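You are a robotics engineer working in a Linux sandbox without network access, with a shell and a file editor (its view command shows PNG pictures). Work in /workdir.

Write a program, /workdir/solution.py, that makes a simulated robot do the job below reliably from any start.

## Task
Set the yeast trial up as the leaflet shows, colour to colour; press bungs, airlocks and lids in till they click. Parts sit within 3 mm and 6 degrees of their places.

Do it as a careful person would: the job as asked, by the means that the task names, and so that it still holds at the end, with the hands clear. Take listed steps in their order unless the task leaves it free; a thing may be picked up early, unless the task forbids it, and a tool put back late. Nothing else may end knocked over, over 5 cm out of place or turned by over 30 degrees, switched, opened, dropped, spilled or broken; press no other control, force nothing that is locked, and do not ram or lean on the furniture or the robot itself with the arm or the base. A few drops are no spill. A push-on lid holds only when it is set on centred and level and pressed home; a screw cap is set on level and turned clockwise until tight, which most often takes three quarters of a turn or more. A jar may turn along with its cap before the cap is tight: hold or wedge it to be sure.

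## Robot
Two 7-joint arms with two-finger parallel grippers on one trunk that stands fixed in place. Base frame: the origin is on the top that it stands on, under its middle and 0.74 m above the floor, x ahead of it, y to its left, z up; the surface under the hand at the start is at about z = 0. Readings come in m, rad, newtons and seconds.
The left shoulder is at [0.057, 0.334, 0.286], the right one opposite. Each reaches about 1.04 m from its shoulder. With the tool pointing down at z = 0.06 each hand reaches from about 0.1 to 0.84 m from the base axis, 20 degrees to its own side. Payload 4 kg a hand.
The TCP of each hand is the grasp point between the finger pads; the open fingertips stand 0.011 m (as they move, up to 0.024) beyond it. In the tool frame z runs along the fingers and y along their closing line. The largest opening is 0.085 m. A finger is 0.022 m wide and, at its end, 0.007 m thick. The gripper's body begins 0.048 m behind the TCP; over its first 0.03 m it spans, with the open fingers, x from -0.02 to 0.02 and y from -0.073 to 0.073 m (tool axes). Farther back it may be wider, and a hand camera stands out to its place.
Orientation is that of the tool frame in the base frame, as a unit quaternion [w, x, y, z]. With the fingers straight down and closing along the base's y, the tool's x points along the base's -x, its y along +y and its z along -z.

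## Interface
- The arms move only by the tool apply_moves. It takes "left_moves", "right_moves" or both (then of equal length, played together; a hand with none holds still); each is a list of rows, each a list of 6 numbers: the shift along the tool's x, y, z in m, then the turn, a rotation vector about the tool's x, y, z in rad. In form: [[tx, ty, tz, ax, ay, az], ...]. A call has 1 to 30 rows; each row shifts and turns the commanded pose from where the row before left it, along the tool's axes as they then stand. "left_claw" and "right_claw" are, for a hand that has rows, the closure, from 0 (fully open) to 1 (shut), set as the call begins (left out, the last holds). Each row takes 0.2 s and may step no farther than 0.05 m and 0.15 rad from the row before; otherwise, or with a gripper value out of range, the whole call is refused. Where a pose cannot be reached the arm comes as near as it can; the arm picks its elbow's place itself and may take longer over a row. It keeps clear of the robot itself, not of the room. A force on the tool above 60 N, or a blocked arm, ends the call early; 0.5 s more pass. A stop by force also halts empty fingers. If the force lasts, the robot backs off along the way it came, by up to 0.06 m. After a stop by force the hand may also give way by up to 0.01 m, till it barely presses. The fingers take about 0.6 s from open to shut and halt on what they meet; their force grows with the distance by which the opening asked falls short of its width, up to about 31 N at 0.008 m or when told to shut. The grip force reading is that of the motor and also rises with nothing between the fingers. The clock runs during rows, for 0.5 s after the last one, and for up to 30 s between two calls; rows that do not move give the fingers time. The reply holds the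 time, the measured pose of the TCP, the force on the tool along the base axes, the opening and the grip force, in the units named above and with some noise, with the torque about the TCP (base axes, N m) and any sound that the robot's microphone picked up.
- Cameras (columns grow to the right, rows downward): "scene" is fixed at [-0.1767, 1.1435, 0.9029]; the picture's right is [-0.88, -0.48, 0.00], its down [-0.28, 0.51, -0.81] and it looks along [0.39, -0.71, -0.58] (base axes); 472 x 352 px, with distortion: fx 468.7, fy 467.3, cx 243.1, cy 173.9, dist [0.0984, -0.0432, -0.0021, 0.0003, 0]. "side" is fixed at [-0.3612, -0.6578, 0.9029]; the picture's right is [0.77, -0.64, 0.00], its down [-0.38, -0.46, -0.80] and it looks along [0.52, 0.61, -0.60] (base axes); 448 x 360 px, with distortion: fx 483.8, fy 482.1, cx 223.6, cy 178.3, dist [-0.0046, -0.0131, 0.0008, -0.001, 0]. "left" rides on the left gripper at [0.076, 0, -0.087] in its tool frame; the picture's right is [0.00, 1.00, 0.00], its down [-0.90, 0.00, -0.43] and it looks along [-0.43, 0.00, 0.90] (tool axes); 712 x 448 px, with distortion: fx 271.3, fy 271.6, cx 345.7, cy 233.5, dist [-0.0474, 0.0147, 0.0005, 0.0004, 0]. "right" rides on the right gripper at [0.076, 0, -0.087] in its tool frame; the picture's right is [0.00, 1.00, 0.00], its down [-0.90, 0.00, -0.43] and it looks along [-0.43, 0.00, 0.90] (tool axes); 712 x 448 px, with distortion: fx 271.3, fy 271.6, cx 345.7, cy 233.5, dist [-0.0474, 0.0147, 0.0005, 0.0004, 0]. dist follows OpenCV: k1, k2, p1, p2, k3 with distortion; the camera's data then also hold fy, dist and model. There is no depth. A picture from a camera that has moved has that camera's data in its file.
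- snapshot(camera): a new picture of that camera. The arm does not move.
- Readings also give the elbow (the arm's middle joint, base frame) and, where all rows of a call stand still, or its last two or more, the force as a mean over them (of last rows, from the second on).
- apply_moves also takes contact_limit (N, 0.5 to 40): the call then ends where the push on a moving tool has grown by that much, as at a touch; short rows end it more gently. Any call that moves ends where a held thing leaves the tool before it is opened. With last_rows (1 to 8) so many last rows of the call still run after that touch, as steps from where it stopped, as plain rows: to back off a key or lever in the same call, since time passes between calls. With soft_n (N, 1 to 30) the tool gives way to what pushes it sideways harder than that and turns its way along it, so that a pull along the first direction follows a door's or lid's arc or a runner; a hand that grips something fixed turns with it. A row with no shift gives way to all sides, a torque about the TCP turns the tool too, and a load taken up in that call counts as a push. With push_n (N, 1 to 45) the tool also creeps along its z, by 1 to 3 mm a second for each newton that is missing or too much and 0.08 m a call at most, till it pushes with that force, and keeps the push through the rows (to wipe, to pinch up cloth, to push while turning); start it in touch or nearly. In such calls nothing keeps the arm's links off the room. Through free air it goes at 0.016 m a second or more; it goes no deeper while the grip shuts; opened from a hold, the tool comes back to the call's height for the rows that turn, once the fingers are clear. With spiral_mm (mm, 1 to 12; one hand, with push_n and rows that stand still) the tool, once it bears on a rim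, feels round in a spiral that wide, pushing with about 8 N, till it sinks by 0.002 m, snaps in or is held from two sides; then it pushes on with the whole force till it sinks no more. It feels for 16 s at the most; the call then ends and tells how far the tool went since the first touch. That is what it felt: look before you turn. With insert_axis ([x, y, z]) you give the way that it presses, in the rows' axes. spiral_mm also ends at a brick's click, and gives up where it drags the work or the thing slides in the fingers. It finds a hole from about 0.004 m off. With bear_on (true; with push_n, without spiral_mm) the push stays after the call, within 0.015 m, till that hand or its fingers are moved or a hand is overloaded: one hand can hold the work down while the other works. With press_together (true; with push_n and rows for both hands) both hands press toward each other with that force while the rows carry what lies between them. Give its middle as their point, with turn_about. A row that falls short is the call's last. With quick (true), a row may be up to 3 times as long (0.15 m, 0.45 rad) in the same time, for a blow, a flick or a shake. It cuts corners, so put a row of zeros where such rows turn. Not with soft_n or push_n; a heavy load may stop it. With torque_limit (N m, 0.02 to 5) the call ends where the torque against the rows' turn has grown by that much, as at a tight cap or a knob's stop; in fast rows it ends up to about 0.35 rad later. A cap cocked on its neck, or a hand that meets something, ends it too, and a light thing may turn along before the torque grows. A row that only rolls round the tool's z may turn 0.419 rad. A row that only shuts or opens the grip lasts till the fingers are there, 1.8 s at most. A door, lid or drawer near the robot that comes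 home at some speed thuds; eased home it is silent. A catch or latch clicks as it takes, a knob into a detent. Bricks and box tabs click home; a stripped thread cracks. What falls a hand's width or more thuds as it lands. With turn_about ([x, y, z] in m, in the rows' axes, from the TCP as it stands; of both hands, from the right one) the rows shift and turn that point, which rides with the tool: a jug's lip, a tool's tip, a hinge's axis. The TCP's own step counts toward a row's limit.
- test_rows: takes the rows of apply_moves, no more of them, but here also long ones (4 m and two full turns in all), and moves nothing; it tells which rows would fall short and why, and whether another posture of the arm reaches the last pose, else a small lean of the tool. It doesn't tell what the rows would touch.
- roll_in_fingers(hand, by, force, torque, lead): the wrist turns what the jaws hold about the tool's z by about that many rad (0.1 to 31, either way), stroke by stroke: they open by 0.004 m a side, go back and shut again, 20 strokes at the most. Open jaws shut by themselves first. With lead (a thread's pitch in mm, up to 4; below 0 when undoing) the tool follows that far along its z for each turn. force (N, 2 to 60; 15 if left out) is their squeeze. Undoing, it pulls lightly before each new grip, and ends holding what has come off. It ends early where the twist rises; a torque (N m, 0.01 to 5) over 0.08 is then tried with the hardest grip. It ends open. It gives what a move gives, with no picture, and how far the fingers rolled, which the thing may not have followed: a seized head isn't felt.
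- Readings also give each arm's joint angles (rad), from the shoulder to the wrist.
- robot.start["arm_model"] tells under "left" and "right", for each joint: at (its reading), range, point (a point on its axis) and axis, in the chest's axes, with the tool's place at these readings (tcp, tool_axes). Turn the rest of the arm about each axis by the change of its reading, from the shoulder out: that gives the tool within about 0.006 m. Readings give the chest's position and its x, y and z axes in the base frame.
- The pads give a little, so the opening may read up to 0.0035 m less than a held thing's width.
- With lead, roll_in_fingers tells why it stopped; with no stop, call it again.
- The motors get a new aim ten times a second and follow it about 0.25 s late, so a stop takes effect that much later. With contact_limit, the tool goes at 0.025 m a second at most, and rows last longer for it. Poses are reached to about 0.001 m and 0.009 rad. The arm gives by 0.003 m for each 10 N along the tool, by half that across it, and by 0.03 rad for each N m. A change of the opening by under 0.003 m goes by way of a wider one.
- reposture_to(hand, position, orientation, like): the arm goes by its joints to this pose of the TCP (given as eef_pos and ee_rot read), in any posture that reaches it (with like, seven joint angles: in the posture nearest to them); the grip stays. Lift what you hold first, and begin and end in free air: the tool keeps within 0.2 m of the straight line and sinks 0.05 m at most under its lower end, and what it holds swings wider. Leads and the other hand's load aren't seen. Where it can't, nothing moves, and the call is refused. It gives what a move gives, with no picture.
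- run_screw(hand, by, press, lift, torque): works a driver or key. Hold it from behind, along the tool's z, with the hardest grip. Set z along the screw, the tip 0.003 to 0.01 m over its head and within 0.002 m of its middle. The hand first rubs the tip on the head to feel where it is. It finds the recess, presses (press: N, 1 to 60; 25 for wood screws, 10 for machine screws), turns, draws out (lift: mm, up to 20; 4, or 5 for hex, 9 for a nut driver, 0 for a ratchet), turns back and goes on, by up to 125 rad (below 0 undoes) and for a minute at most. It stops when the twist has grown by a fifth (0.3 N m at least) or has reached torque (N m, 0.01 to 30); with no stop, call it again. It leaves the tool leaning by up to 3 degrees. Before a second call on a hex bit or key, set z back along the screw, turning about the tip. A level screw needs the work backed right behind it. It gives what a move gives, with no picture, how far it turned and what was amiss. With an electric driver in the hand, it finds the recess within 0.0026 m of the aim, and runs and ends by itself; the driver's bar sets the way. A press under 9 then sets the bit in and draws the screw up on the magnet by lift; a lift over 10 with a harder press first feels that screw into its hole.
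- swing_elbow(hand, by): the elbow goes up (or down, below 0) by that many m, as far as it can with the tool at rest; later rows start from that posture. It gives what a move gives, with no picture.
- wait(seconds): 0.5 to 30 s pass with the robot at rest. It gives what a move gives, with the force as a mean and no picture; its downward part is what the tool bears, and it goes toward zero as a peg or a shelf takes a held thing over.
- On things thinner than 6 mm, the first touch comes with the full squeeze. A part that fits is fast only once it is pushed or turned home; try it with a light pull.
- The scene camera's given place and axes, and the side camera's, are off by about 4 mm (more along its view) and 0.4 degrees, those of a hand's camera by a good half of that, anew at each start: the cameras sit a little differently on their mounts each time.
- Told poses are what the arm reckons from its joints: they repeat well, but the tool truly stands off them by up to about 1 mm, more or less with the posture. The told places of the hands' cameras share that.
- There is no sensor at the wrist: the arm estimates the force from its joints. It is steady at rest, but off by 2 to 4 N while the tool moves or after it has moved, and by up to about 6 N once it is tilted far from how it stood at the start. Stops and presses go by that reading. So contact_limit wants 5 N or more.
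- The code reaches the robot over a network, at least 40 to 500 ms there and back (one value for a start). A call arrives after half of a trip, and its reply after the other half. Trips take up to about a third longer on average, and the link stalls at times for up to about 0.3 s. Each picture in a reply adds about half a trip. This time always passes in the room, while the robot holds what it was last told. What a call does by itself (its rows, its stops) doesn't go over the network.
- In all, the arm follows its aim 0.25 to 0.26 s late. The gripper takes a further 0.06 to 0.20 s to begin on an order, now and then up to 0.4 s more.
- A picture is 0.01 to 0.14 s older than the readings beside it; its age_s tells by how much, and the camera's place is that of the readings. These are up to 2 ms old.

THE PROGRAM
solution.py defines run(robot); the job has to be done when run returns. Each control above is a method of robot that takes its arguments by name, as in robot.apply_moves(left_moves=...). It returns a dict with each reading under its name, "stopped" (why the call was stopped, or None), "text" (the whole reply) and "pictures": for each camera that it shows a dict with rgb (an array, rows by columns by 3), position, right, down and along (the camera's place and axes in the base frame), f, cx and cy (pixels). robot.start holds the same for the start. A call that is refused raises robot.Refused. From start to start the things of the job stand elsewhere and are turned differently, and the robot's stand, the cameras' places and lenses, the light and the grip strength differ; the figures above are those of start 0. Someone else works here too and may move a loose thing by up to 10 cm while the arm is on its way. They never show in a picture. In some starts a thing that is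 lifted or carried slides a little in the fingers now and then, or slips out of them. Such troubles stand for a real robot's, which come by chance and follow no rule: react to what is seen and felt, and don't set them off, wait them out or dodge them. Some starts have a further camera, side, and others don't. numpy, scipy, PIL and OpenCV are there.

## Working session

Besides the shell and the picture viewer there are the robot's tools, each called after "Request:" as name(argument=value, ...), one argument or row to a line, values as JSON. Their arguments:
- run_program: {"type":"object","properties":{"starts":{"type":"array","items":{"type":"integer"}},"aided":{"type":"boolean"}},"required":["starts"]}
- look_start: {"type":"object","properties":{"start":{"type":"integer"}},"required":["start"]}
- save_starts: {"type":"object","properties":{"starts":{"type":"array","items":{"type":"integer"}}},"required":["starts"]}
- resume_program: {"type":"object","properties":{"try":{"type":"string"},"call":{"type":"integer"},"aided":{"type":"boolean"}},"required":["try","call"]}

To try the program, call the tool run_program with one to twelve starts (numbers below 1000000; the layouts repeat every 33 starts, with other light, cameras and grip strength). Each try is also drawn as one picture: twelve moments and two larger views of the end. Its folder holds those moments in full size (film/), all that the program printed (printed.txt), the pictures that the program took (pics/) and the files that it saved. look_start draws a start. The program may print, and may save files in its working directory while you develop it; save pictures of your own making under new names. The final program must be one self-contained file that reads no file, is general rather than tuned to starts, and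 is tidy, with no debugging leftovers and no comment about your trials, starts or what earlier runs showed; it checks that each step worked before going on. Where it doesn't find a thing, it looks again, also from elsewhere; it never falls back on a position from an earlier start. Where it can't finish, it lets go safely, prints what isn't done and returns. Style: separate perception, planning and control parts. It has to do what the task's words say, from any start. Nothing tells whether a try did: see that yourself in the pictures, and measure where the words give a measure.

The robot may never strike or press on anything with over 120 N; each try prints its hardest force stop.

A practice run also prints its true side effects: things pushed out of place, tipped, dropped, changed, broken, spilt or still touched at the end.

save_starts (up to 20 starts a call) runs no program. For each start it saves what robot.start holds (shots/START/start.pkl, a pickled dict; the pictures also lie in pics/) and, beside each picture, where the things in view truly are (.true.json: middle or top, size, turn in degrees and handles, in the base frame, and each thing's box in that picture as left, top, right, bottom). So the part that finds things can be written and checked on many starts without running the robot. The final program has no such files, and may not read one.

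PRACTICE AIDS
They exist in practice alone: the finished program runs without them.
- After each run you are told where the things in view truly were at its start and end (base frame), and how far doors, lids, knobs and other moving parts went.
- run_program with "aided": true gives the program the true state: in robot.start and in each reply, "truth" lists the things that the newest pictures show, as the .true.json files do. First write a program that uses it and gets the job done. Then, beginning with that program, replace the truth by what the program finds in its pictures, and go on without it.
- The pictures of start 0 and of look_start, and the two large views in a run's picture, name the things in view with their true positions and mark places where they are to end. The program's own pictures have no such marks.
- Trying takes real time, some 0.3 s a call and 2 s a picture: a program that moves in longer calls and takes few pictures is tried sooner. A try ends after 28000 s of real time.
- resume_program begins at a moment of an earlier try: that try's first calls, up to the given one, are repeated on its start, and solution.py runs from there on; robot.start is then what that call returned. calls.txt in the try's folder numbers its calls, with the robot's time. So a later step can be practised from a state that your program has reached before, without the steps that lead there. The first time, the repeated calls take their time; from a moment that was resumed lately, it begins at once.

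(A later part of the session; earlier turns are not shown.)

```bash
cd /workdir && cat src/c1_kinematics.py src/c2_planner.py
```

```text
# =============================================================================
# Planning
# =============================================================================


def finger_spheres(opening):
    """Spheres (x, y, z, radius) in the tool frame that stand for the fingers and their links."""
    side, tip = opening / 2, fingertip_reach(opening)
    rows = [(x, side + y, tip, 0) for x in (-0.011, -0.004, 0.004, 0.011) for y in (0, 0.007)]
    rows += [(x, side + y, tip - back, 0) for x in (-0.011, 0.011) for y in (0, 0.012) for back in (0.007, 0.02)]
    rows += [(x, side + 0.007, tip - back, 0.007) for x in (-0.005, 0.005) for back in (0.012, 0.024, 0.036)]
    joint = np.array([0, side + 0.018, tip - 0.053, 0.013])
    knuckle = np.array([0, *(np.interp(opening, (0, 0.048, 0.085), values) for values in
                             ((0.048, 0.054, 0.055), (-0.064, -0.076, -0.087))), 0.014])
    rows += [*np.linspace(joint, knuckle, 3), *((x, side + 0.002, tip - 0.052, 0.01) for x in (-0.01, 0.01))]
    return np.vstack([rows, np.array(rows) * [1, -1, 1, 1]])


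HAND_SPHERES = np.array([
    (0, -0.022, -0.08, 0.022), (0, 0, -0.08, 0.022), (0, 0.022, -0.08, 0.022),                  # palm
    (0, 0, -0.115, 0.042), (0, 0, -0.15, 0.046), (0, 0, -0.19, 0.05), (0, 0, -0.23, 0.05),      # wrist
    (0.082, 0, -0.1, 0.026), (0.05, 0, -0.118, 0.022), (-0.037, 0, -0.1, 0.026),                # camera
    (0.05, -0.022, -0.175, 0.036), (0.05, 0.022, -0.175, 0.036)])


class Arm:
    """Kinematics of one arm.  The methods work on whole batches of postures."""

    LINK_RADIUS = 0.06

    def __init__(self, start, hand):
        model = start["arm_model"][hand]
        chest = np.array(start["chest axes"], float)
        origin = np.array(start["chest position"])
        self.zero = np.array(model["at"])
        self.low, self.high = np.array(model["range"]).T
        self.points = np.array(model["point"]) @ chest + origin
        self.axes = unit(np.array(model["axis"]) @ chest)
        tool_axes = np.array(model["tool_axes"]) @ chest
        self.tool = frame(np.array(model["tcp"]) @ chest + origin, tool_axes[2], tool_axes[0])
        self.skews = np.array([np.cross(np.eye(3), axis) for axis in self.axes])
        self.foot = self.points[0] * [1, 1, 0]
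        self.rest = np.array([0, 0.35, 0, 1.5, 0, 1.3, 0])

    def forward(self, q):
        """Tool poses, and a point on each joint's axis with that axis."""
        change = np.atleast_2d(q) - self.zero
        sin, cos = np.sin(change)[..., None, None], np.cos(change)[..., None, None]
        turns = np.eye(3) + sin * self.skews + (1 - cos) * (self.skews @ self.skews)
        pose = np.tile(np.eye(4), (len(change), 1, 1))
        points, axes = np.empty((2, len(change), 7, 3))
        for i in range(7):
            points[:, i] = pose[:, :3, :3] @ self.points[i] + pose[:, :3, 3]
            axes[:, i] = pose[:, :3, :3] @ self.axes[i]
            pose[:, :3, :3] = pose[:, :3, :3] @ turns[:, i]
            pose[:, :3, 3] = points[:, i] - pose[:, :3, :3] @ self.points[i]
        return pose @ self.tool, points, axes

    def solve(self, q, goals, rounds=6, any_roll=False):
        """Postures near q for these poses, by least joint motion, and which were reached."""
        q = np.array(np.broadcast_to(q, (len(goals), 7)))
        for i in range(rounds + 1):
            pose, points, axes = self.forward(q)
            if any_roll:
                turn = np.cross(pose[:, :3, 2], goals[:, :3, 2])
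                turn = unit(turn) * angle_between(pose[:, :3, 2], goals[:, :3, 2])[:, None]
            else:
                turn = rotation_vector(goals[:, :3, :3] @ np.swapaxes(pose[:, :3, :3], 1, 2))
            error = np.hstack([goals[:, :3, 3] - pose[:, :3, 3], turn])
            if i == rounds or np.all(np.abs(error) < 2e-4):
                break
            rates = np.concatenate([np.cross(axes, pose[:, None, :3, 3] - points), axes], axis=2)
            square = np.swapaxes(rates, 1, 2) @ rates + 0.02 ** 2 * np.eye(6)
            step = (rates @ np.linalg.solve(square, error[..., None]))[..., 0]
            q += step * np.minimum(1, 0.4 / (np.abs(step).max(axis=1, keepdims=True) + 1e-9))
            q[:, :6] = np.clip(q[:, :6], self.low[:6], self.high[:6])
        if any_roll:
            roll = np.arctan2(dot(np.cross(pose[:, :3, 0], goals[:, :3, 0]), axes[:, 6]),
                              dot(pose[:, :3, 0], goals[:, :3, 0]))
            q[:, 6] = (q[:, 6] + roll + np.pi) % (2 * np.pi) - np.pi
        return q, (norm(error) < 0.002) & (self.room(q) > 0.04)

    def posture(self, goals):
        """The elbow-up postures for these poses, and which were reached."""
        return self.solve(self.rest, goals, rounds=20, any_roll=True)

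    def follow(self, q, poses):
        """The postures that one arm passes as it tracks the poses, or None where it can't."""
        postures = []
        for pose in poses:
            q, reached = self.solve(q, pose[None])
            if not reached[0]:
                return None
            postures.append(q[0])
        return np.array(postures)

    def alike(self, a, b):
        """Whether two postures for one pose have the elbow and the wrist about the same."""
        elbows = self.forward([a, b])[1][:, 3]
        return norm(elbows[0] - elbows[1]) < 0.07 and np.abs(a - b)[3:].max() < 0.45

    def room(self, q):
        """How far the nearest joint is from its limit; a stretched elbow counts as one."""
        return np.minimum(np.minimum(q - self.low, self.high - q).min(axis=-1), q[..., 3] - 0.25)

    def link_centres(self, points):
        """Centres of spheres along the upper arm, the forearm and the wrist."""
        spans = ((1, 3, (0.45, 0.63, 0.82)), (3, 5, (0, 0.2, 0.4, 0.6, 0.8)), (5, 6, (0, 0.35)))
        return np.stack([points[:, a] + share * (points[:, b] - points[:, a])
                         for a, b, shares in spans for share in shares], axis=1)

    def column(self):
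        return Solid.rod(self.foot, self.foot + 0.34 * Z, 0.052)

    def solids(self, q):
        """The arm with its hand, as an obstacle."""
        (pose,), (points,), _ = self.forward(q)
        tcp, along = pose[:3, 3], pose[:3, 2]
        links = [Solid.rod(points[a] - 0.05 * unit(points[b] - points[a]),
                           points[b] + 0.05 * unit(points[b] - points[a]), self.LINK_RADIUS)
                 for a, b in ((1, 3), (3, 5))]
        return links + [Solid.rod(points[5], tcp - 0.1 * along, self.LINK_RADIUS),
                        Solid.box(pose, (-0.06, -0.078, -0.21), (0.105, 0.078, -0.045)),
                        Solid.box(pose, (-0.02, -0.075, -0.05), (0.02, 0.075, 0.026))]


@dataclass
class Holds:
    """The ways to grip one kind of part, as poses of the tool in the part's frame."""
    poses: np.ndarray
    widths: np.ndarray
    costs: np.ndarray          # for carrying the part at all
    fitting_costs: np.ndarray  # on top of that, for fitting it into its place
    shut: np.ndarray           # spheres of the fingers as they hold it
    open: np.ndarray           # and as they just clear it


# For each kind: heights of the pads' lowest corner on the part, and the tool's best tilt
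# from the part's axis.  At a positive tilt the camera is on the side of the part's foot.
GRIP_HEIGHTS = {"bottle": (0.116, 0.050), "bung": (0.019, 0.011, 0.004), "airlock": (0.047, 0.060, 0.034, -0.005),
                "bell": (0.025, 0.016, 0.009), "lid": (0.0025, -0.004)}
BEST_TILT = {"bottle": 0, "bung": 0, "airlock": 45, "bell": 0, "lid": 0}
PAD_WIDTH, PAD_LENGTH = 0.022, 0.037
FINGER_SLACK = 0.0045
DEBUG=0


@functools.cache
def holds_for(kind):
    shape, rows = SHAPES[kind], []
    along = np.arange(0.0005, shape.length, 0.001)
    tilts = [sign * tilt for tilt in (15, 30, 45, 60, 75, 90, 110, 130) for sign in (1, -1)]
    for degrees, low, beside in itertools.product([0] + tilts, GRIP_HEIGHTS[kind], (0, 0.0035, 0.007)):
        tilt = np.radians(abs(degrees))
        x, z = np.array([np.cos(tilt), 0, -np.sin(tilt)]), np.array([-np.sin(tilt), 0, -np.cos(tilt)])
        corner = (beside + np.interp(abs(degrees), (0, 45, 90, 130), (0.011, 0, -0.009, 0.003))) * X + low * Z
        tips = corner - PAD_WIDTH / 2 * x
        offsets = along[:, None] * Z - tips
        touched = along[(np.abs(offsets @ x) < PAD_WIDTH / 2) & (np.abs(offsets @ z + PAD_LENGTH / 2) < PAD_LENGTH / 2)]
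        if len(touched) < 7:
            continue
        width = 2 * np.interp(touched, shape.heights[1:-1], shape.radii[1:-1]).max()
        pose = frame(tips - fingertip_reach(width) * z, z, x * (1 if degrees >= 0 else -1))
        if clearance(transform(pose, HAND_SPHERES[:, :3]), HAND_SPHERES[:, 3], shape.solids(np.eye(4))) < 0.006:
            continue
        cost = 0.15 * max(0, 10 - len(touched)) + 40 * beside + 0.002 * abs(degrees) + 0.1 * (degrees < 0)
        fitting = (abs(degrees - BEST_TILT[kind]) / 60) ** 2 + 0.5 * (degrees < 0)
        if kind == "airlock" and degrees < 30:
            fitting += 3    # its stem would be out of the camera's sight
        rows.append((pose, width, cost, fitting, finger_spheres(width), finger_spheres(width + 2 * FINGER_SLACK)))
    return Holds(*(np.array(column) for column in zip(*rows)))


@dataclass
class Transfer:
    """One carry: the tool poses at which a hand takes a part and lets go of it."""
    hand: str
    take: np.ndarray
    leave: np.ndarray
    goal: np.ndarray    # the part's pose as it is let go
    width: float
    cost: float
    final: bool


class Planner:
    """Finds grips, viewpoints and ways for the arms that keep clear of everything known."""

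    HOVER, LIFT = 0.09, 0.008
    SPINS = spins(24)

    def __init__(self, arms, scene):
        self.arms, self.scene = arms, scene
        self.random = np.random.default_rng(0)

    # ---- clearance

    def surroundings(self, hand, but=(), other_joints=None):
        """Solids around a hand; the other arm counts as parked unless its joints are given."""
        other = other_hand(hand)
        if other_joints is None:
            other_joints = self.parking(other)[1]
        return (self.scene.solids(but) + CAMERA_POST + [self.arms[other].column()]
                + self.arms[other].solids(other_joints))

    def arm_gap(self, hand, q, solids):
        arm = self.arms[hand]
        return clearance(arm.link_centres(arm.forward(q)[1]), arm.LINK_RADIUS, solids)

    def hand_gap(self, hand, poses, spheres, solids, enough=0.03):
        return clearance(transform(poses, spheres[..., :3]), spheres[..., 3],
                         solids + [self.arms[hand].column()], enough)

    def gap(self, hand, q, spheres, solids):
        """Clearance of the whole arm with the spheres that ride on its tool."""
        poses = self.arms[hand].forward(q)[0]
        return np.minimum(self.hand_gap(hand, poses, spheres, solids), self.arm_gap(hand, q, solids))

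    # ---- ways

    @functools.cache
    def parking(self, hand):
        side = np.sign(self.arms[hand].foot[1])
        pose = frame(self.arms[hand].foot + [0.15, side * 0.26, 0.38], -Z, X + 1.7 * side * Y)
        return pose, self.arms[hand].posture(pose[None])[0][0]

    def joint_line(self, hand, start, end, step):
        """Postures from start to end, so close that the tool moves by a step or a row's turn."""
        poses = self.arms[hand].forward(np.linspace(start, end, 25))[0]
        distance, angle = separation(poses[:-1], poses[1:])
        return np.linspace(start, end, 2 + int(24 * max(distance.max() / step, angle.max() / (3.3 * step))))

    def route(self, hand, start, goal, spheres, solids):
        """A clear chain of (pose, posture) from the joints at the start to the goal pose, or None."""
        arm = self.arms[hand]
        here = arm.forward(start)[0][0]
        stops = [goal]
        for pose in (here, goal):
            upright = frame(pose[:3, 3], -Z, pose[:3, 0] - pose[:3, 2] * pose[2, 0])
            inward = arm.foot + 0.3 * unit((pose[:3, 3] - arm.foot) * [1, 1, 0])
            stops += [shifted(pose, rise * Z) for rise in (0.05, 0.11, 0.19)]
            stops += [backed(pose, 0.06), shifted(pose, [-0.1, 0, 0]), shifted(pose, [-0.1, 0, 0.12]),
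                      shifted(upright, max(0.05, 0.38 - pose[2, 3]) * Z)]
            stops += [frame(inward + height * Z, -Z, upright[:3, 0]) for height in (0.29, 0.4)]
        for _ in range(3):
            chain = self._shortest_chain(hand, start, np.array(stops), spheres, solids)
            if chain:
                return chain
            picks = np.array(stops)[self.random.integers(len(stops), size=25)]
            stops += list(shifted(picks, self.random.normal([-0.02, 0, 0.02], 0.07, (len(picks), 3))))
        return None

    def _shortest_chain(self, hand, start, stops, spheres, solids):
        """The shortest way to the first of the stops, by any of the others."""
        arm, wanted = self.arms[hand], 0.02
        postures, reached = arm.posture(stops)
        if not reached[0]:
            return None
        stops = np.concatenate([arm.forward(start)[0], stops[reached]])
        postures = np.vstack([start, postures[reached]])
        gaps = self.gap(hand, postures, spheres, solids)
        margins = np.minimum(wanted, gaps - 0.003)
        usable = {k for k in range(1, len(stops)) if k == 1 or gaps[k] > min(wanted, gaps[:2].min())}
        distances = separation(stops[:, None], stops)[0]
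        lengths = 0.05 + np.maximum(distances, 0.15 * np.abs(postures[:, None] - postures).max(axis=-1))

        def clear(a, b):
            """Near an end that is close to something, the way may be as close as that end."""
            path = self.joint_line(hand, postures[a], postures[b], 0.015)
            gain = 0.004 * np.arange(len(path))
            needed = np.minimum(margins[a] + gain, margins[b] + gain[::-1])
            needed = np.minimum(needed, np.clip(margins[[a, b]].min() + 0.008, 0.012, wanted))
            return np.all(self.gap(hand, path, spheres, solids) >= needed)
        queue, done = [(0.0, 0.0, [0])], set()
        while queue:
            _, length, chain = heapq.heappop(queue)
            last = chain[-1]
            if last in done or (last and not clear(*chain[-2:])):
                continue
            if last == 1:
                return [(stops[k], postures[k]) for k in chain[1:]]
            done.add(last)
            for k in usable - done:
                total = length + lengths[last, k]
                heapq.heappush(queue, (total + (k != 1) * lengths[k, 1], total, chain + [k]))
        return None

    def viewpoint(self, hand, start, eyes, target, spheres, solids):
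        """Of the tool poses that look at the target from one of the eyes, a near and clear one
        that has the picture's long side along the table."""
        eyes = np.atleast_2d(eyes)
        cameras = (frame(eyes, target - eyes)[:, None] @ spins(12)).reshape(-1, 4, 4)
        poses = turned(cameras, 0.25 * cameras[:, :3, 0], cameras[:, :3, 3]) @ invert(CAMERA_MOUNT)
        postures, reached = self.arms[hand].posture(poses)
        costs = (0.3 * np.abs(postures - start).max(axis=1) + poses[:, 2, 2] - 3 * np.abs(poses[:, 1, 1])
                 + 0.5 * np.repeat(np.arange(len(eyes)), 12) / len(eyes))
        reached &= (self.gap(hand, postures, spheres, solids) > 0.025) & (self.arms[hand].room(postures) > 0.15)
        return poses[reached][costs[reached].argmin()] if reached.any() else None

    def step_aside(self, hand, tool, spheres, solids):
        """A clear pose nearby from which the camera looks past the held part at what is under it."""
        camera = (tool @ CAMERA_MOUNT)[:3, 3] - tool[:3, 3]
        for share in (1, 0.6):
            pose = shifted(tool, share * (-0.05 * unit(camera * [1, 1, 0]) + 0.015 * Z))
            postures, reached = self.arms[hand].posture(line(tool, pose, 0.02))
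            if reached.all() and self.arms[hand].room(postures).min() > 0.1 and self.gap(hand, postures, spheres, solids).min() > 0.012:
                return pose
        return None

    # ---- grips

    def access(self, hand, part, pose, wanted=True, final=False, but=()):
        """For each hold, the cost and the tool pose of its best use on the part at this pose:
        to come up to it with open fingers and carry it off, or the other way round."""
        holds, arm = holds_for(part.kind), self.arms[hand]
        stack = self.scene.stack(pose[:3, 3]) if final else []
        ground, board, *others = self.surroundings(hand, (part, *but, *stack))
        bearing = [ground, board] + [solid for below in stack for solid in below.solids()]
        solids = bearing + others
        pose = frame(pose[:3, 3], pose[:3, 2], Z + 0.01 * X)
        index = np.flatnonzero(np.broadcast_to(wanted, holds.costs.shape))
        tools = ((pose @ self.SPINS) @ holds.poses[index, None]).reshape(-1, 4, 4)
        index = np.repeat(index, len(self.SPINS))
        costs = 1.5 * np.abs(tools[:, 2, 1]) + 0.5 * (1 + tools[:, 2, 2]) ** 2

        def require(margins, comfort=1e-9):
            nonlocal index, tools, costs
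            keep = margins > 0
            if DEBUG: print(hand,len(keep),keep.sum(),margins.max(initial=-9).round(4))
            costs = costs + 1.5 * (1 - ramp(margins, 0, comfort)) ** 2
            index, tools, costs = index[keep], tools[keep], costs[keep]

        def margin(poses, fingers):
            return np.minimum(self.hand_gap(hand, poses, fingers[index], others, 0.012) - 0.002,
                              0.5 * (self.hand_gap(hand, poses, HAND_SPHERES, solids) - 0.005)).min(axis=0)

        require(0.55 - np.maximum(tools[:, 2, 2], np.abs(tools[:, 2, 1])))
        require(self.hand_gap(hand, tools, holds.shut[index], bearing, 0.003) - 0.0012)
        require(margin(tools[None], holds.open))
        require(margin(np.stack([backed(tools, back) for back in (0, 0.015, 0.03, 0.06, self.HOVER)]), holds.open), 0.009)
        way_out = margin(np.stack([shifted(tools, rise * Z) for rise in (0.015, 0.035, 0.06)]), holds.shut)
        if not final:
            slanting = np.stack([backed(shifted(tools, self.LIFT * Z), back) for back in (0, 0.02, 0.04, 0.07)])
            carried = self.hand_gap(hand, slanting @ invert(tools), part.shape.spheres(pose), others, 0.012).min(axis=0)
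            way_out = np.maximum(way_out, np.minimum(margin(slanting, holds.shut), carried - 0.002))
        require(way_out, 0.004)
        for back, rise in ((0, 0), (self.HOVER, 0), (0, 0.06)):
            if len(index):
                postures, reached = arm.posture(shifted(backed(tools, back), rise * Z))
                margins = np.minimum(10 * (self.arm_gap(hand, postures, solids) - 0.008), arm.room(postures) - 0.12)
                costs = costs + 0.01 * np.square(postures[:, 6])
                require(np.where(reached, margins, -1), 0.15)
        best_costs, best_tools = np.full(len(holds.costs), np.inf), np.zeros((len(holds.costs), 4, 4))
        order = np.argsort(-costs)
        best_costs[index[order]], best_tools[index[order]] = costs[order], tools[order]
        return best_costs, best_tools

    def takes(self, part, pose, but=()):
        """For each hand, what it costs to take the part with each hold, and the tool poses."""
        holds = holds_for(part.kind)
        options = {}
        for hand in HANDS:
            costs, tools = self.access(hand, part, pose, but=but)
            if part.kind == "bottle":    # it would swing in a grip far to the side of its middle
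                lever = norm((tools[:, :3, 3] - transform(pose, 0.055 * Z[None]))[:, :2])
                costs = np.where(lever > 0.035, np.inf, costs)
            options[hand] = costs + holds.costs, tools
        return options

    def carry(self, part, takes, goal, final):
        """The cheapest way to bring the part to the goal in one grip, or None."""
        holds, best = holds_for(part.kind), None
        for hand, (costs, tools) in takes.items():
            if np.isfinite(costs).any():
                leave_costs, leaves = self.access(hand, part, goal, np.isfinite(costs), final)
                total = costs + leave_costs + final * holds.fitting_costs
                k = total.argmin()
                if np.isfinite(total[k]) and (best is None or total[k] < best.cost):
                    best = Transfer(hand, tools[k], leaves[k], leaves[k] @ invert(holds.poses[k]),
                                    holds.widths[k], total[k], final)
        return best

    def free_spots(self, part):
        """Points on the board with room around them, the best first."""
        bench = self.scene.bench
        low, high = np.array(bench.BOARD)
        points = transform(bench.pose, grid(low + 0.04, high - 0.035, 0.015).reshape(-1, 3))
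        fixed = [bench.holder, *bench.sockets, *bench.stand, *CAMERA_POST, *(arm.column() for arm in self.arms.values())]
        loose = [solid for other in self.scene.parts if other is not part for solid in other.solids()]
        room = np.minimum(clearance((points + 0.03 * Z)[:, None], 0, loose, 0.075),
                          clearance((points + 0.03 * Z)[:, None], 0, fixed, 0.11) - 0.035)
        scores = room - 0.08 * norm(points - bench.pose[:3, 3] + 0.12 * X)
        scores[room < part.shape.radius + 0.02] = -np.inf
        spots = []
        while np.isfinite(scores.max()) and len(spots) < 4:
            spots.append(points[scores.argmax()])
            scores[norm(points - spots[-1]) < 0.11] = -np.inf
        return spots

    def put_down(self, part, takes, onward, good_enough):
        """The best way to set the part down in the open, or None; onward(pose) is the cost
        of what then remains to be done with it."""
        bench, best, least = self.scene.bench, None, np.inf
        for lying in (False, True)[part.kind == "airlock":]:
            for spot in self.free_spots(part):
                for yaw in (-np.pi / 2, np.pi / 2, np.pi, 0) if lying else (None,):
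                    goal = resting_poses(part.kind, bench, spot[None], yaw if yaw is None else np.array([yaw]))[0]
                    if lying and clearance(part.shape.spheres(goal)[:, :3], 0,
                                           self.scene.solids((part,))[2:]) < 0.012:
                        continue
                    transfer = self.carry(part, takes, goal, False)
                    if transfer and transfer.cost < least:
                        transfer.cost += onward(goal) + 2 * (lying and part.kind != "airlock")
                        if transfer.cost < least:
                            best, least = transfer, transfer.cost
                        if least < good_enough:
                            return best
            if best:
                break
        return best

    def unload(self, hand, part, held, width):
        """A way to set down the part in the hand, by the known hold that is most like its own."""
        holds, own = holds_for(part.kind), invert(held)
        unlike = (norm(holds.poses[:, 2, :3] - own[2, :3]) + 30 * np.abs(holds.poses[:, 2, 3] - own[2, 3]))
        costs = np.where(unlike <= np.sort(unlike)[3], unlike, np.inf)
        return self.put_down(part, {hand: (costs, holds.poses)}, lambda pose: 0, 3)

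    def next_transfer(self, part, seat):
        """The next carry toward the part's seat: straight there, or to a better place first."""
        takes = self.takes(part, part.pose)
        direct = self.carry(part, takes, seat, True)
        unavoidable = min(costs.min() for costs, _ in takes.values())
        if not np.isfinite(unavoidable) or (direct and direct.cost < unavoidable + 2.5):
            return direct

        def onward(pose):
            transfer = self.carry(part, self.takes(part, pose), seat, True)
            return 1.5 + transfer.cost if transfer else 20.0
        staged = self.put_down(part, takes, onward, unavoidable + 3)
        return staged if staged and (direct is None or staged.cost < direct.cost) else direct

    def take_cost(self, part, pose, but=()):
        return min(costs.min() for costs, _ in self.takes(part, pose, but).values())

    def widest_opening(self, hand, part, tool, width, stack=()):
        """How far the fingers may open around the part at this tool pose and on the way to it."""
        solids = self.surroundings(hand, (part, *stack))[2:]
        floor = self.scene.solids()[:2]
        way = np.array([backed(tool, back) for back in (0, 0.015, 0.03, 0.06, self.HOVER)])
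        for slack in (0.012, 0.009, 0.0065):
            fingers = finger_spheres(min(FULL_OPENING, width + 2 * slack))
            if self.hand_gap(hand, way, fingers, solids).min() > 0.006 and self.hand_gap(hand, tool, fingers, floor) > 0.002:
                return min(FULL_OPENING, width + 2 * slack)
        return width + 2 * FINGER_SLACK

    def way_out(self, hand, part, pose, tool, width):
        """The tool poses by which a part at this pose is lifted clear: straight up if there is room."""
        solids = self.surroundings(hand, (part,))[2:]
        spheres = np.vstack([HAND_SPHERES, finger_spheres(width), part.shape.spheres(invert(tool) @ pose)])
        lifted = shifted(tool, self.LIFT * Z)
        ways = [np.array([shifted(tool, rise * Z) for rise in (self.LIFT, 0.02, 0.04, 0.06)]),
                np.array([backed(lifted, back) for back in (0, 0.02, 0.045, 0.07)])]
        return max(ways, key=lambda way: self.hand_gap(hand, way[1:], spheres, solids, 0.008).min())
```

```bash
cd /workdir && cat src/b2_finding.py src/b3_eyes.py
```

```text
def part_outline(kind, colour, solids=()):
    """The outline function of a part: its silhouette, creases and changes of surface."""
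    shape = SHAPES[kind]
    heights, radii, normals = shape.heights, shape.radii, shape.normals
    tint = COLOURS.index(colour) if colour else PALE
    channels = np.array([{"tint": tint, "label": tint, "hole": ANY}.get(surface, PALE)
                         for surface in shape.surfaces])
    counts = np.maximum(12, (2 * np.pi * radii / 0.0025).astype(int))
    ring = np.repeat(np.arange(1, len(radii) - 1), counts[1:-1])
    ring_angles = np.concatenate([np.arange(count) * 2 * np.pi / count for count in counts[1:-1]])
    bend = normals[ring - 1, 0] * normals[ring, 1] - normals[ring - 1, 1] * normals[ring, 0]
    counts = np.ceil(np.diff(heights) / 0.0025).astype(int)
    face = np.repeat(np.arange(len(counts)), counts)
    share = np.concatenate([(np.arange(count) + 0.5) / max(count, 1) for count in counts])

    def outline(pose, view):
        local = frame(pose[:3, 3], pose[:3, 2], view.eye - pose[:3, 3] + 1e-6)
        eye = transform(invert(local), view.eye[None])[0]

        # Rings, where a face toward the camera meets one away from it, or an unlike one.
        radial = heading(ring_angles)
        on_rings = radii[ring, None] * radial + heights[ring, None] * Z
        below, above = (normals[k, :1] * radial + normals[k, 1:] * Z for k in (ring - 1, ring))
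        sight = unit(eye - on_rings)
        lower, upper = dot(below, sight), dot(above, sight)
        rim = (lower * upper < 0) & (bend > 0.05)
        both = np.minimum(lower, upper) > 0.1
        seam = both & (channels[ring - 1] != channels[ring])
        crease = both & ~seam & (bend > 0.6)
        upper_counts = np.where(rim, upper > 0, channels[ring] == tint)
        side = np.where(rim[:, None], below + above,
                        np.cross(np.cross(Z, radial), above) * np.where(upper_counts, 1, -1)[:, None])
        across = unit(np.cross(np.cross(Z, radial), sight))
        across *= np.sign(dot(across, side))[:, None]
        kinds = np.where(crease, ANY, np.where(upper_counts, channels[ring], channels[ring - 1]))
        keep = rim | seam | crease
        found = [(on_rings[keep], across[keep], kinds[keep])]

        # Lines along the faces, where the line of sight grazes them.
        height = heights[face] + share * np.diff(heights)[face]
        radius = radii[face] + share * np.diff(radii)[face]
        cosine = (radius - normals[face, 1] / normals[face, 0] * (eye[2] - height)) / max(eye[0], 1e-6)
        keep = np.abs(cosine) < 0.98
        for sign in (-1, 1):
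            radial = heading(sign * np.arccos(cosine[keep]))
            found.append((radius[keep, None] * radial + height[keep, None] * Z,
                          normals[face[keep], :1] * radial + normals[face[keep], 1:] * Z,
                          channels[face[keep]]))
        points, outward, kinds = (np.concatenate(column) for column in zip(*found))

        rays = points + np.arange(0.003, shape.length, 0.005)[:, None, None] * unit(eye - points)
        inside = norm(rays[..., :2]) < np.interp(rays[..., 2], heights, radii) - 0.0007
        points = transform(local, points)
        keep = ~inside.any(axis=0) & view.sees(points, solids)
        return points[keep], outward[keep] @ local[:3, :3].T, kinds[keep]
    return outline


def holes_outline(solids=()):
    """The outline function of the holder: the rims of its three holes."""
    radial = np.tile(heading(np.arange(48) * np.pi / 24), (3, 1))
    rims = (Bench.HOLE_RADIUS * radial + Bench.HOLDER_TOP * Z
            + np.repeat([-1, 0, 1], 48)[:, None] * Bench.HOLE_PITCH * Y)

    def outline(pose, view):
        points, outward = transform(pose, rims), radial @ pose[:3, :3].T
        sight = unit(points - view.eye)
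        outward = unit(np.cross(np.cross(Z, outward), sight))
        keep = view.sees(points, solids)
        return points[keep], outward[keep], np.full(keep.sum(), ANY)
    return outline


class Evidence:
    """What a set of views shows at points in space, leaving out what is explained already."""

    def __init__(self, views, shown, hidden):
        self.views = list(views)
        self.masks = [view.area(shown, hidden) for view in self.views]

    def explain(self, solids):
        for view, mask in zip(self.views, self.masks):
            for solid in solids:
                view.paint(mask, solid.hull(), 0)

    def samples(self, points):
        """For each view that has any of the points: it, their looks (0 to 1) and weights."""
        for view, mask in zip(self.views, self.masks):
            pixels, inside = view.project(points)
            if inside.any():
                column, row = np.moveaxis(np.round(pixels * inside[..., None]).astype(int), -1, 0)
                offset = points - view.eye
                yield (view, view.looks[row, column] / np.float32(255),
                       inside * mask[row, column] * 0.3 ** 2 / dot(offset, offset))

    def mean_looks(self, points):
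        total, weight = np.zeros(points.shape[:-1] + (4,)), np.full(points.shape[:-1], 0.02)
        for _, looks, weights in self.samples(points):
            total += looks * weights[..., None]
            weight += weights
        return total / weight[..., None]

    def visible(self, kind, pose):
        """The largest share of a part that any of the views would show."""
        points = transform(pose, surface_samples(kind)[0])
        return max((np.mean(weights > 0) for _, _, weights in self.samples(points)), default=0.0)

    def match(self, kind, poses):
        """How well a part fits at these poses (0 to 1), for each of the three colours."""
        points, normals, areas, surfaces = surface_samples(kind)
        points, normals = transform(poses, points), normals @ np.swapaxes(poses[:, :3, :3], 1, 2)
        coloured = np.isin(surfaces, ("tint", "label"))
        # Pale plastic takes on the colour of the wood unless it faces up.
        areas = areas * np.where(coloured, 1, 0.4 + 1.2 * np.maximum(normals[..., 2], 0))
        total, weight = np.zeros(points.shape[:2] + (4,)), np.zeros(points.shape[:2])
        for view, looks, weights in self.samples(points):
            weights = weights * areas * np.maximum(dot(normals, unit(view.eye - points)), 0)
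            total += looks * weights[..., None]
            weight += weights
        own, pale = total[..., :PALE], total[..., PALE:]
        fit = np.select([surfaces[:, None] == surface for surface in ("tint", "label", "juice")],
                        [own, 2 * own, np.maximum(pale, weight[..., None] * [0, 0.6, 0])], pale + 0.45 * own)
        factors = [fit[:, group].sum(axis=1) / (weight[:, group].sum(axis=1)[:, None] + 0.03 * areas[:, group].sum(axis=1)[:, None])
                   for group in (coloured, ~coloured) if group.any()]
        return np.prod(np.minimum(factors, 1.1), axis=0) ** (1 / len(factors))


@functools.cache
def surface_samples(kind):
    """Points spread over a part, with their normals, shares of its area and surfaces."""
    shape = SHAPES[kind]
    spacing = np.sqrt(shape.radius * (shape.length + shape.radius) / 11)
    rows = []
    for k, surface in enumerate(shape.surfaces):
        rise, spread = np.diff(shape.heights)[k], np.diff(shape.radii)[k]
        area = np.hypot(rise, spread) * np.pi * (2 * shape.radii[k] + spread)
        count = int(np.ceil(area / spacing ** 2 * (1.7 if surface in ("tint", "label") else 1)))
        for i in range(count * (surface != "hole")):
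            share, radial = (i + 0.5) / count, heading(np.array(len(rows) * 2.399963))
            radius = shape.radii[k] + share * spread
            rows.append((radius * radial + (shape.heights[k] + share * rise) * Z,
                         shape.normals[k, 0] * radial + shape.normals[k, 1] * Z,
                         area / count * radius / (shape.radii[k] + spread / 2), surface))
    points, normals, areas, surfaces = (np.array(column) for column in zip(*rows))
    return points, normals, areas / areas.sum(), surfaces


def grid(low, high, step):
    x, y = np.meshgrid(np.arange(low[0], high[0], step), np.arange(low[1], high[1], step), indexing="ij")
    return np.stack([x, y, np.zeros_like(x)], axis=-1)


def wood_chroma(views):
    """The chroma of the table top, which takes up most of what lies ahead of the robot."""
    points = grid((0.14, -0.45), (0.46, 0.45), 0.008).reshape(-1, 3)
    samples = []
    for view in views:
        column, row = np.round(view.project(points[view.sees(points)])[0]).astype(int).T
        samples.append(chroma(view.rgb[row, column]))
    return np.median(np.concatenate(samples), axis=0)


def find_bench(views):
    """Look for three pale hole floors in a row with wood around them."""
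    step = 0.004
    points = grid((0.1, -0.6), (0.7, 0.6), step)
    evidence = Evidence(views, [Solid.box(np.eye(4), (0, -0.8, -0.01), (0.8, 0.8, 0))], [])
    pale = evidence.mean_looks(points + Bench.HOLE_FLOOR * Z)[..., PALE].astype(np.float32)
    distance = norm(grid((-0.05, -0.05), (0.052, 0.052), step)[:25, :25] + [0.002, 0.002, 0])
    disc, ring = distance < 0.024, (distance > 0.036) & (distance < 0.05)
    holes = cv2.filter2D(pale, -1, (disc / disc.sum() - 1.5 * ring / ring.sum()).astype(np.float32))
    candidates = []
    for yaw in np.radians(np.arange(-30, 31, 3)):
        dx, dy = heading(yaw + np.pi / 2)[:2] * Bench.HOLE_PITCH / step
        row = [cv2.warpAffine(holes, np.array([[1, 0, k * dy], [0, 1, k * dx]]), holes.shape[::-1])
               for k in (-1, 0, 1)]
        score = np.mean(row, axis=0) + np.min(row, axis=0)
        best = np.unravel_index(score.argmax(), score.shape)
        candidates.append((score[best], frame(points[best], Z, heading(yaw))))
    score, pose = max(candidates, key=lambda candidate: candidate[0])
    near = [view for view in views if norm(view.eye - pose[:3, 3]) < 0.52]
    pose, support = align(pose, holes_outline(), near, 0.05 * Z,
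                          covariance([0.01, 0.01, 1e-5], [1e-5, 1e-5, 0.05]), (6, 3, 2))
    return Bench(pose) if score > 0.2 and support > 0.25 else None


def resting_poses(kind, bench, points, yaws=None):
    """Poses of a part with its middle over these points: upright, or lying along the yaws."""
    shape = SHAPES[kind]
    if yaws is None:
        return frame(points * [1, 1, 0] + bench.height(points)[:, None] * Z)
    axes = heading(yaws)
    bearing = points + axes * shape.length * {"airlock": 0.08, "bottle": -0.1}.get(kind, 0)
    radius, slope = (0.012, 0.1) if kind == "bung" else (shape.radius, 0)
    middles = points * [1, 1, 0] + (bench.height(bearing) + radius)[:, None] * Z
    axes = unit(axes + slope * Z)
    return frame(middles - axes * shape.length / 2, axes, Z)


def flipped(kind, pose):
    """The part in the same place, end for end."""
    return frame(transform(pose, SHAPES[kind].length * Z[None])[0], -pose[:3, 2])


DEBUG=0
class Fitter:
    """Fits loose parts to what a set of views shows."""

    def __init__(self, views, bench, known):
        self.views, self.bench = list(views), bench
        self.solids = [solid for part in known for solid in part.solids()]
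        self.evidence = Evidence(views, [bench.table], [bench.holder, *bench.stand, *self.solids])

    def add(self, part):
        self.solids += part.solids()
        self.evidence.explain(part.solids())

    def match(self, kind, colour, pose):
        """How well the part fits there; a place that suits another colour better counts as none."""
        scores = self.evidence.match(kind, pose[None])[0]
        own = scores[COLOURS.index(colour)] if colour else scores.min()
        return own if colour is None or own >= scores.max() else -1.0

    def confirms(self, part):
        """Whether the part shows in the views, within a few millimetres of where it is known."""
        if self.match(part.kind, part.colour, part.pose) > 0.55:
            return True
        pose, support = self.settle(part.kind, part.colour, part.pose)
        return support > 0.33 and norm(Part(part.kind, part.colour, pose).middle - part.middle) < 0.008

    def _rest(self, kind, pose):
        """The pose at rest on level ground that is nearest to this one."""
        middle, axis = transform(pose, SHAPES[kind].length / 2 * Z[None]), pose[:3, 2]
        if abs(axis[2]) < 0.7:
            return resting_poses(kind, self.bench, middle, np.arctan2(axis[1:2], axis[:1]))[0]
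        upright = resting_poses(kind, self.bench, middle)[0]
        return upright if axis[2] > 0 else flipped(kind, upright)

    def _leaning(self, kind, pose):
        """Poses of a lid that has slipped off the board's edge, if it is near that edge."""
        middle = transform(pose, SHAPES[kind].length / 2 * Z[None])[0] * [1, 1, 0]
        board = self.bench.board
        if kind != "lid" or abs(pose[2, 2]) < 0.5 or abs(board.distance(middle)) > 0.02:
            return []
        out = unit([board.distance(middle + 0.001 * way) - board.distance(middle) for way in (X, Y, 0 * Z)])
        axes = [np.sign(pose[2, 2]) * (np.cos(tilt) * Z + np.sin(tilt) * out) for tilt in (0.35, 0.6)]
        return [frame(middle + 0.015 * Z - axis * SHAPES[kind].length / 2, axis) for axis in axes]

    def settle(self, kind, colour, pose, reaches=(6, 3)):
        """Gives the best pose near this one, and how much of its outline is found."""
        middle = SHAPES[kind].length / 2 * Z
        point = transform(pose, middle[None])
        fixed = [self.bench.holder, *self.bench.stand, *self.bench.sockets, self.bench.board, *self.solids]
        fixed = [solid for solid in fixed if solid.distance(point[0]) < 0.15]
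        views = sorted(self.views, key=lambda view: norm(view.eye - point[0]) + 0.3 * ~view.sees(point, fixed)[0])
        outline = part_outline(kind, colour, fixed)

        def fit(start, rise, lean, reaches):
            spread = covariance([0.01, 0.01, rise], [lean, lean, 0.3])
            return align(start, outline, views[:4], middle, spread, reaches)
        fits = [fit(start, 0.003, 0.1, reaches) for start in (pose, *self._leaning(kind, pose))]
        loose, loose_support = max(fits, key=lambda result: result[1])
        level, support = fit(self._rest(kind, loose), 0.0001, 0.002, (3, 2))
        loose, loose_support = fit(loose, 0.002, 0.1, (3, 2))
        return (level, support) if support > 0.85 * loose_support else (loose, loose_support)


class Search(Fitter):
    """Finds loose parts on the table."""

    LEAST_MATCH = 0.45
    RING = heading(np.arange(8) * np.pi / 4)

    def __init__(self, views, bench, known, around=None, radius=1.0):
        super().__init__(views, bench, known)
        low, high = np.array(bench.TABLE)
        self.points = transform(bench.pose, grid(low, high, 0.007).reshape(-1, 3))
        if around is not None:
            self.points = self.points[norm((self.points - around)[:, :2]) < radius]
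        self.random = np.random.default_rng(0)

    def _guesses(self, kind):
        """Rows of x, y and yaw, which is NaN for upright, wherever there is more than wood."""
        shape, rows = SHAPES[kind], []
        channels = {"lid": slice(PALE), "bung": slice(PALE), "bell": slice(PALE, None)}.get(kind, slice(None))
        for lying in (False, True):
            height = shape.radius if lying else shape.length * 0.85
            points = self.points + (self.bench.height(self.points) + height)[:, None] * Z
            filled = self.evidence.mean_looks(points)[:, channels].sum(axis=1)
            spots = points[filled > 0.45, :2][::3 if kind == "bottle" else 1]
            yaws = np.arange(12) * np.pi / 6 if lying else [np.nan]
            rows += [np.column_stack([spots, np.full(len(spots), yaw)]) for yaw in yaws]
        return np.vstack(rows)

    def _poses(self, kind, rows):
        points = np.column_stack([rows[:, :2], np.zeros(len(rows))])
        return np.where(np.isnan(rows[:, 2:, None]), resting_poses(kind, self.bench, points),
                        resting_poses(kind, self.bench, points, np.nan_to_num(rows[:, 2])))

    def _match(self, kind, rows):
        scores = np.empty((len(rows), 3))
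        for k in range(0, len(rows), 400):
            poses = self._poses(kind, rows[k:k + 400])
            middles = transform(poses, SHAPES[kind].length / 2 * Z[None])
            taken = clearance(middles, 0, [self.bench.holder, *self.solids]) < 0.004
            scores[k:k + 400] = np.where(taken[:, None], -1, self.evidence.match(kind, poses))
            if kind == "bell":    # a sheen on the wood is pale, too, but all around
                around = self.evidence.mean_looks(middles + 0.03 * self.RING)[..., PALE]
                scores[k:k + 400] -= 0.7 * np.median(around, axis=1, keepdims=True)
        return scores

    def _climb(self, kind, row, channel):
        for scale in (1.5, 1, 0.5):
            rows = row + self.random.normal(size=(30, 3)) * [0.004, 0.004, 0.2] * scale
            rows[0] = row
            row = rows[self._match(kind, rows)[:, channel].argmax()]
        return self._poses(kind, row[None])[0]

    def find(self, kind, colours, least_support):
        """The parts of this kind that are to be seen, one at the most for each colour given."""
        rows, colours, found = self._guesses(kind), list(colours), []
        scores, upright = self._match(kind, rows), np.isnan(rows[:, 2])
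        for _ in range(len(colours) + 6):
            channels = [COLOURS.index(colour) if colour else 0 for colour in colours]
            if not colours or not len(rows) or scores[:, channels].max() < 0.7 * self.LEAST_MATCH:
                break
            best, choice = np.unravel_index(scores[:, channels].argmax(), (len(rows), len(channels)))
            colour, channel = colours[choice], channels[choice]
            near = norm(rows[:, :2] - rows[best, :2]) < 0.02
            starts = [self._climb(kind, rows[group][scores[group, channel].argmax()], channel)
                      for group in (near & upright, near & ~upright) if group.any()]
            if kind == "bung":
                starts += [flipped(kind, start) for start in starts]
            fits = [self.settle(kind, colour, start) for start in starts]
            fits = [(pose, support, self.match(kind, colour, pose)) for pose, support in fits]
            pose, support, score = max(fits, key=lambda fit: fit[1] + 0.4 * fit[2])
            if DEBUG: print(kind,colour,pose[:3,3].round(3),pose[:3,2].round(1),[(round(f[1],2),round(f[2],2)) for f in fits],scores[best].round(2))
            if score < self.LEAST_MATCH or support < least_support:
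                scores[near, channel] = -1
                continue
            found.append(Part(kind, colours.pop(choice), pose, views=self.views))
            found[-1].score, found[-1].support = score, support
            self.add(found[-1])
            near = norm(rows[:, :2] - rows[best, :2]) < SHAPES[kind].length + 0.05
            scores[near] = np.minimum(scores[near], self._match(kind, rows[near]))
        return found


def read_holder(views, bench, solids):
    """The colours of the labels on the holder's front, from the left."""
    patch = np.array([(-0.0465, y, z) for y in np.linspace(-0.03, 0.03, 13) for z in np.linspace(0.02, 0.042, 6)])
    seen = np.zeros((3, 3))
    for index, view in itertools.product(range(3), views):
        points = transform(bench.pose, patch + (1 - index) * Bench.HOLE_PITCH * Y)
        facing = -unit(view.eye - points[0]) @ bench.pose[:3, 0]
        column, row = np.round(view.project(points[view.sees(points, solids)])[0]).astype(int).T
        seen[index] += max(facing - 0.15, 0) * view.looks[row, column, :PALE].sum(axis=0) / (255 * len(patch))
    # Labels that are hidden leave the order that the leaflet shows, which is that of COLOURS.
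    order = max(itertools.permutations(range(3)), key=lambda order: (seen + 0.02 * np.eye(3))[range(3), order].sum())
    return tuple(COLOURS[k] for k in order)


class Eyes:
    """Takes pictures with the hand cameras and keeps the scene up to date with them."""

    # What is plain to see comes first and is then left out.  A bell may look like a bit of anything.
    SEARCH_ORDER = [*itertools.product((0.46, 0.34), ("bottle", "airlock", "lid", "bung")), (0.42, "bell")]

    def __init__(self, body, arms, scene):
        self.body, self.arms, self.scene = body, arms, scene
        self.mounts, self.wood = {}, {}

    def shot(self, hand):
        """A picture, the tool pose that goes with it, and what of the robot is in its way."""
        picture, other = self.body.picture(hand), other_hand(hand)
        tool = frame(picture["position"], picture["along"], picture["right"]) @ invert(CAMERA_MOUNT)
        tool[:3, 3] = self.body.pose(hand)[:3, 3]
        occluders = (gripper_solids(tool, self.body.opening(hand)) + CAMERA_POST
                     + [arm.column() for arm in self.arms.values()]
                     + self.arms[other].solids(self.body.joints(other))
                     + self.arms[hand].solids(self.body.joints(hand))[:1])
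        return picture, tool, occluders

    def calibrate(self, hand, shots):
        """Find the camera's true place and its colour cast from shots with open fingers."""
        mount, support = find_mount([picture for picture, _, _ in shots])
        self.mounts[hand] = mount if support > 0.3 else CAMERA_MOUNT
        self.wood[hand] = wood_chroma([View(picture, tool @ mount, occluders) for picture, tool, occluders in shots])

    def view(self, hand, shot=None):
        picture, tool, occluders = shot or self.shot(hand)
        view = View(picture, tool @ self.mounts[hand], occluders)
        view.tool = tool
        view.classify(self.wood[hand])
        return view

    def discover(self, views, around=None, radius=1.0):
        """Search the views for the parts that are missing, and add those that are found."""
        search = Search(views, self.scene.bench, self.scene.parts, around, radius)
        for least_support, kind in self.SEARCH_ORDER:
            if self.scene.missing(kind):
                self.scene.parts += search.find(kind, self.scene.missing(kind), least_support)

    def vanished(self, view, but=()):
        """The loose parts that this view should show and doesn't."""
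        gone = []
        for part in self.scene.loose():
            if part in but or norm(part.middle - view.eye) > 0.4:
                continue
            others = [other for other in self.scene.parts if other is not part]
            fitter = Fitter([view], self.scene.bench, [other for other in others if norm(other.middle - view.eye) < 0.5])
            if fitter.evidence.visible(part.kind, part.pose) > 0.6 and not fitter.confirms(part):
                gone.append(part)
        return gone

    def refit(self, part, view):
        """Fit a loose part anew with a closer view.  Tells whether it is still about there."""
        others = [other for other in self.scene.parts if other is not part and norm(other.middle - part.middle) < 0.25]
        pose, support = Fitter([view], self.scene.bench, others).settle(part.kind, part.colour, part.pose, (14, 6, 3))
        if support < 0.3:
            return False
        shift = norm(Part(part.kind, part.colour, pose).middle - part.middle)
        part.views = [view] + (part.views[:13] if shift < 0.005 else [])
        fitter = Fitter(part.views, self.scene.bench, others)
        part.pose, support = fitter.settle(part.kind, part.colour, pose, (4, 3))
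        return support > 0.3 and fitter.match(part.kind, part.colour, part.pose) > 0.3

    def in_hand(self, part, view, expected):
        """The pose on the tool of the part between the fingers, or None if it isn't seen.
        The pads centre it and leave it free to slide along them and to swing."""
        outline, tool = part_outline(part.kind, part.colour), view.tool
        expected = tool @ expected
        pivot = np.clip((tool[:3, 3] - expected[:3, 3]) @ expected[:3, 2], 0, part.shape.length) * Z
        spread = covariance([0.004, 0.0004, 0.003], [0.01, 0.12, 0.01], tool[:3, :3])
        pose, support = align(expected, outline, [view], pivot, spread, (8, 4, 2))
        if support < 0.55:
            slid = [shifted(turned(expected, swing * tool[:3, 1], tool[:3, 3]), along * expected[:3, 2] + across * tool[:3, 0])
                    for swing in (-0.25, 0, 0.25) for along in (-0.008, 0, 0.008) for across in (-0.005, 0, 0.005)]
            fits = [align(start, outline, [view], pivot, spread, (10, 4, 2)) for start in slid]
            pose, support = max(fits + [(pose, support + 0.03)], key=lambda fit: fit[1])
        self.support = support
        return invert(tool) @ pose if support > 0.25 else None

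    def refit_stack(self, part, views, hiding=()):
        """Measure the topmost part of a stack.  Gives the share of its outline that is found."""
        hiding = [*hiding, self.scene.bench.holder, *(solid for other in self.scene.parts
                                                      if other.placed and other is not part and other.kind != "bell"
                                                      for solid in other.solids())]
        top = part.shape.length * Z
        expected = frame(part.top * [1, 1, 0] + (Bench.HOLE_FLOOR + part.shape.seat) * Z)
        spread = covariance([0.003, 0.003, 0.001], [0.015, 0.015, 0.015])
        outline = part_outline(part.kind, part.colour, hiding)
        pose, support = align(part.pose, outline, views, top, spread, (8, 4, 2), expected)
        if support > 0.25:
            part.pose = pose
        return support

    def refit_holder(self, views, hiding):
        """The holder's pose as these views have it, which is how their hand has to go."""
        bench = self.scene.bench
        hiding = [*hiding, *(solid for part in self.scene.parts if part.placed for solid in part.solids())]
        pose, support = align(bench.pose, holes_outline(hiding), views, Bench.HOLDER_TOP * Z,
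                              covariance([0.002, 0.002, 0.001], [1e-5, 1e-5, 0.005]), (6, 3, 2))
        self.support = support
        return pose if support > 0.25 else bench.pose
```

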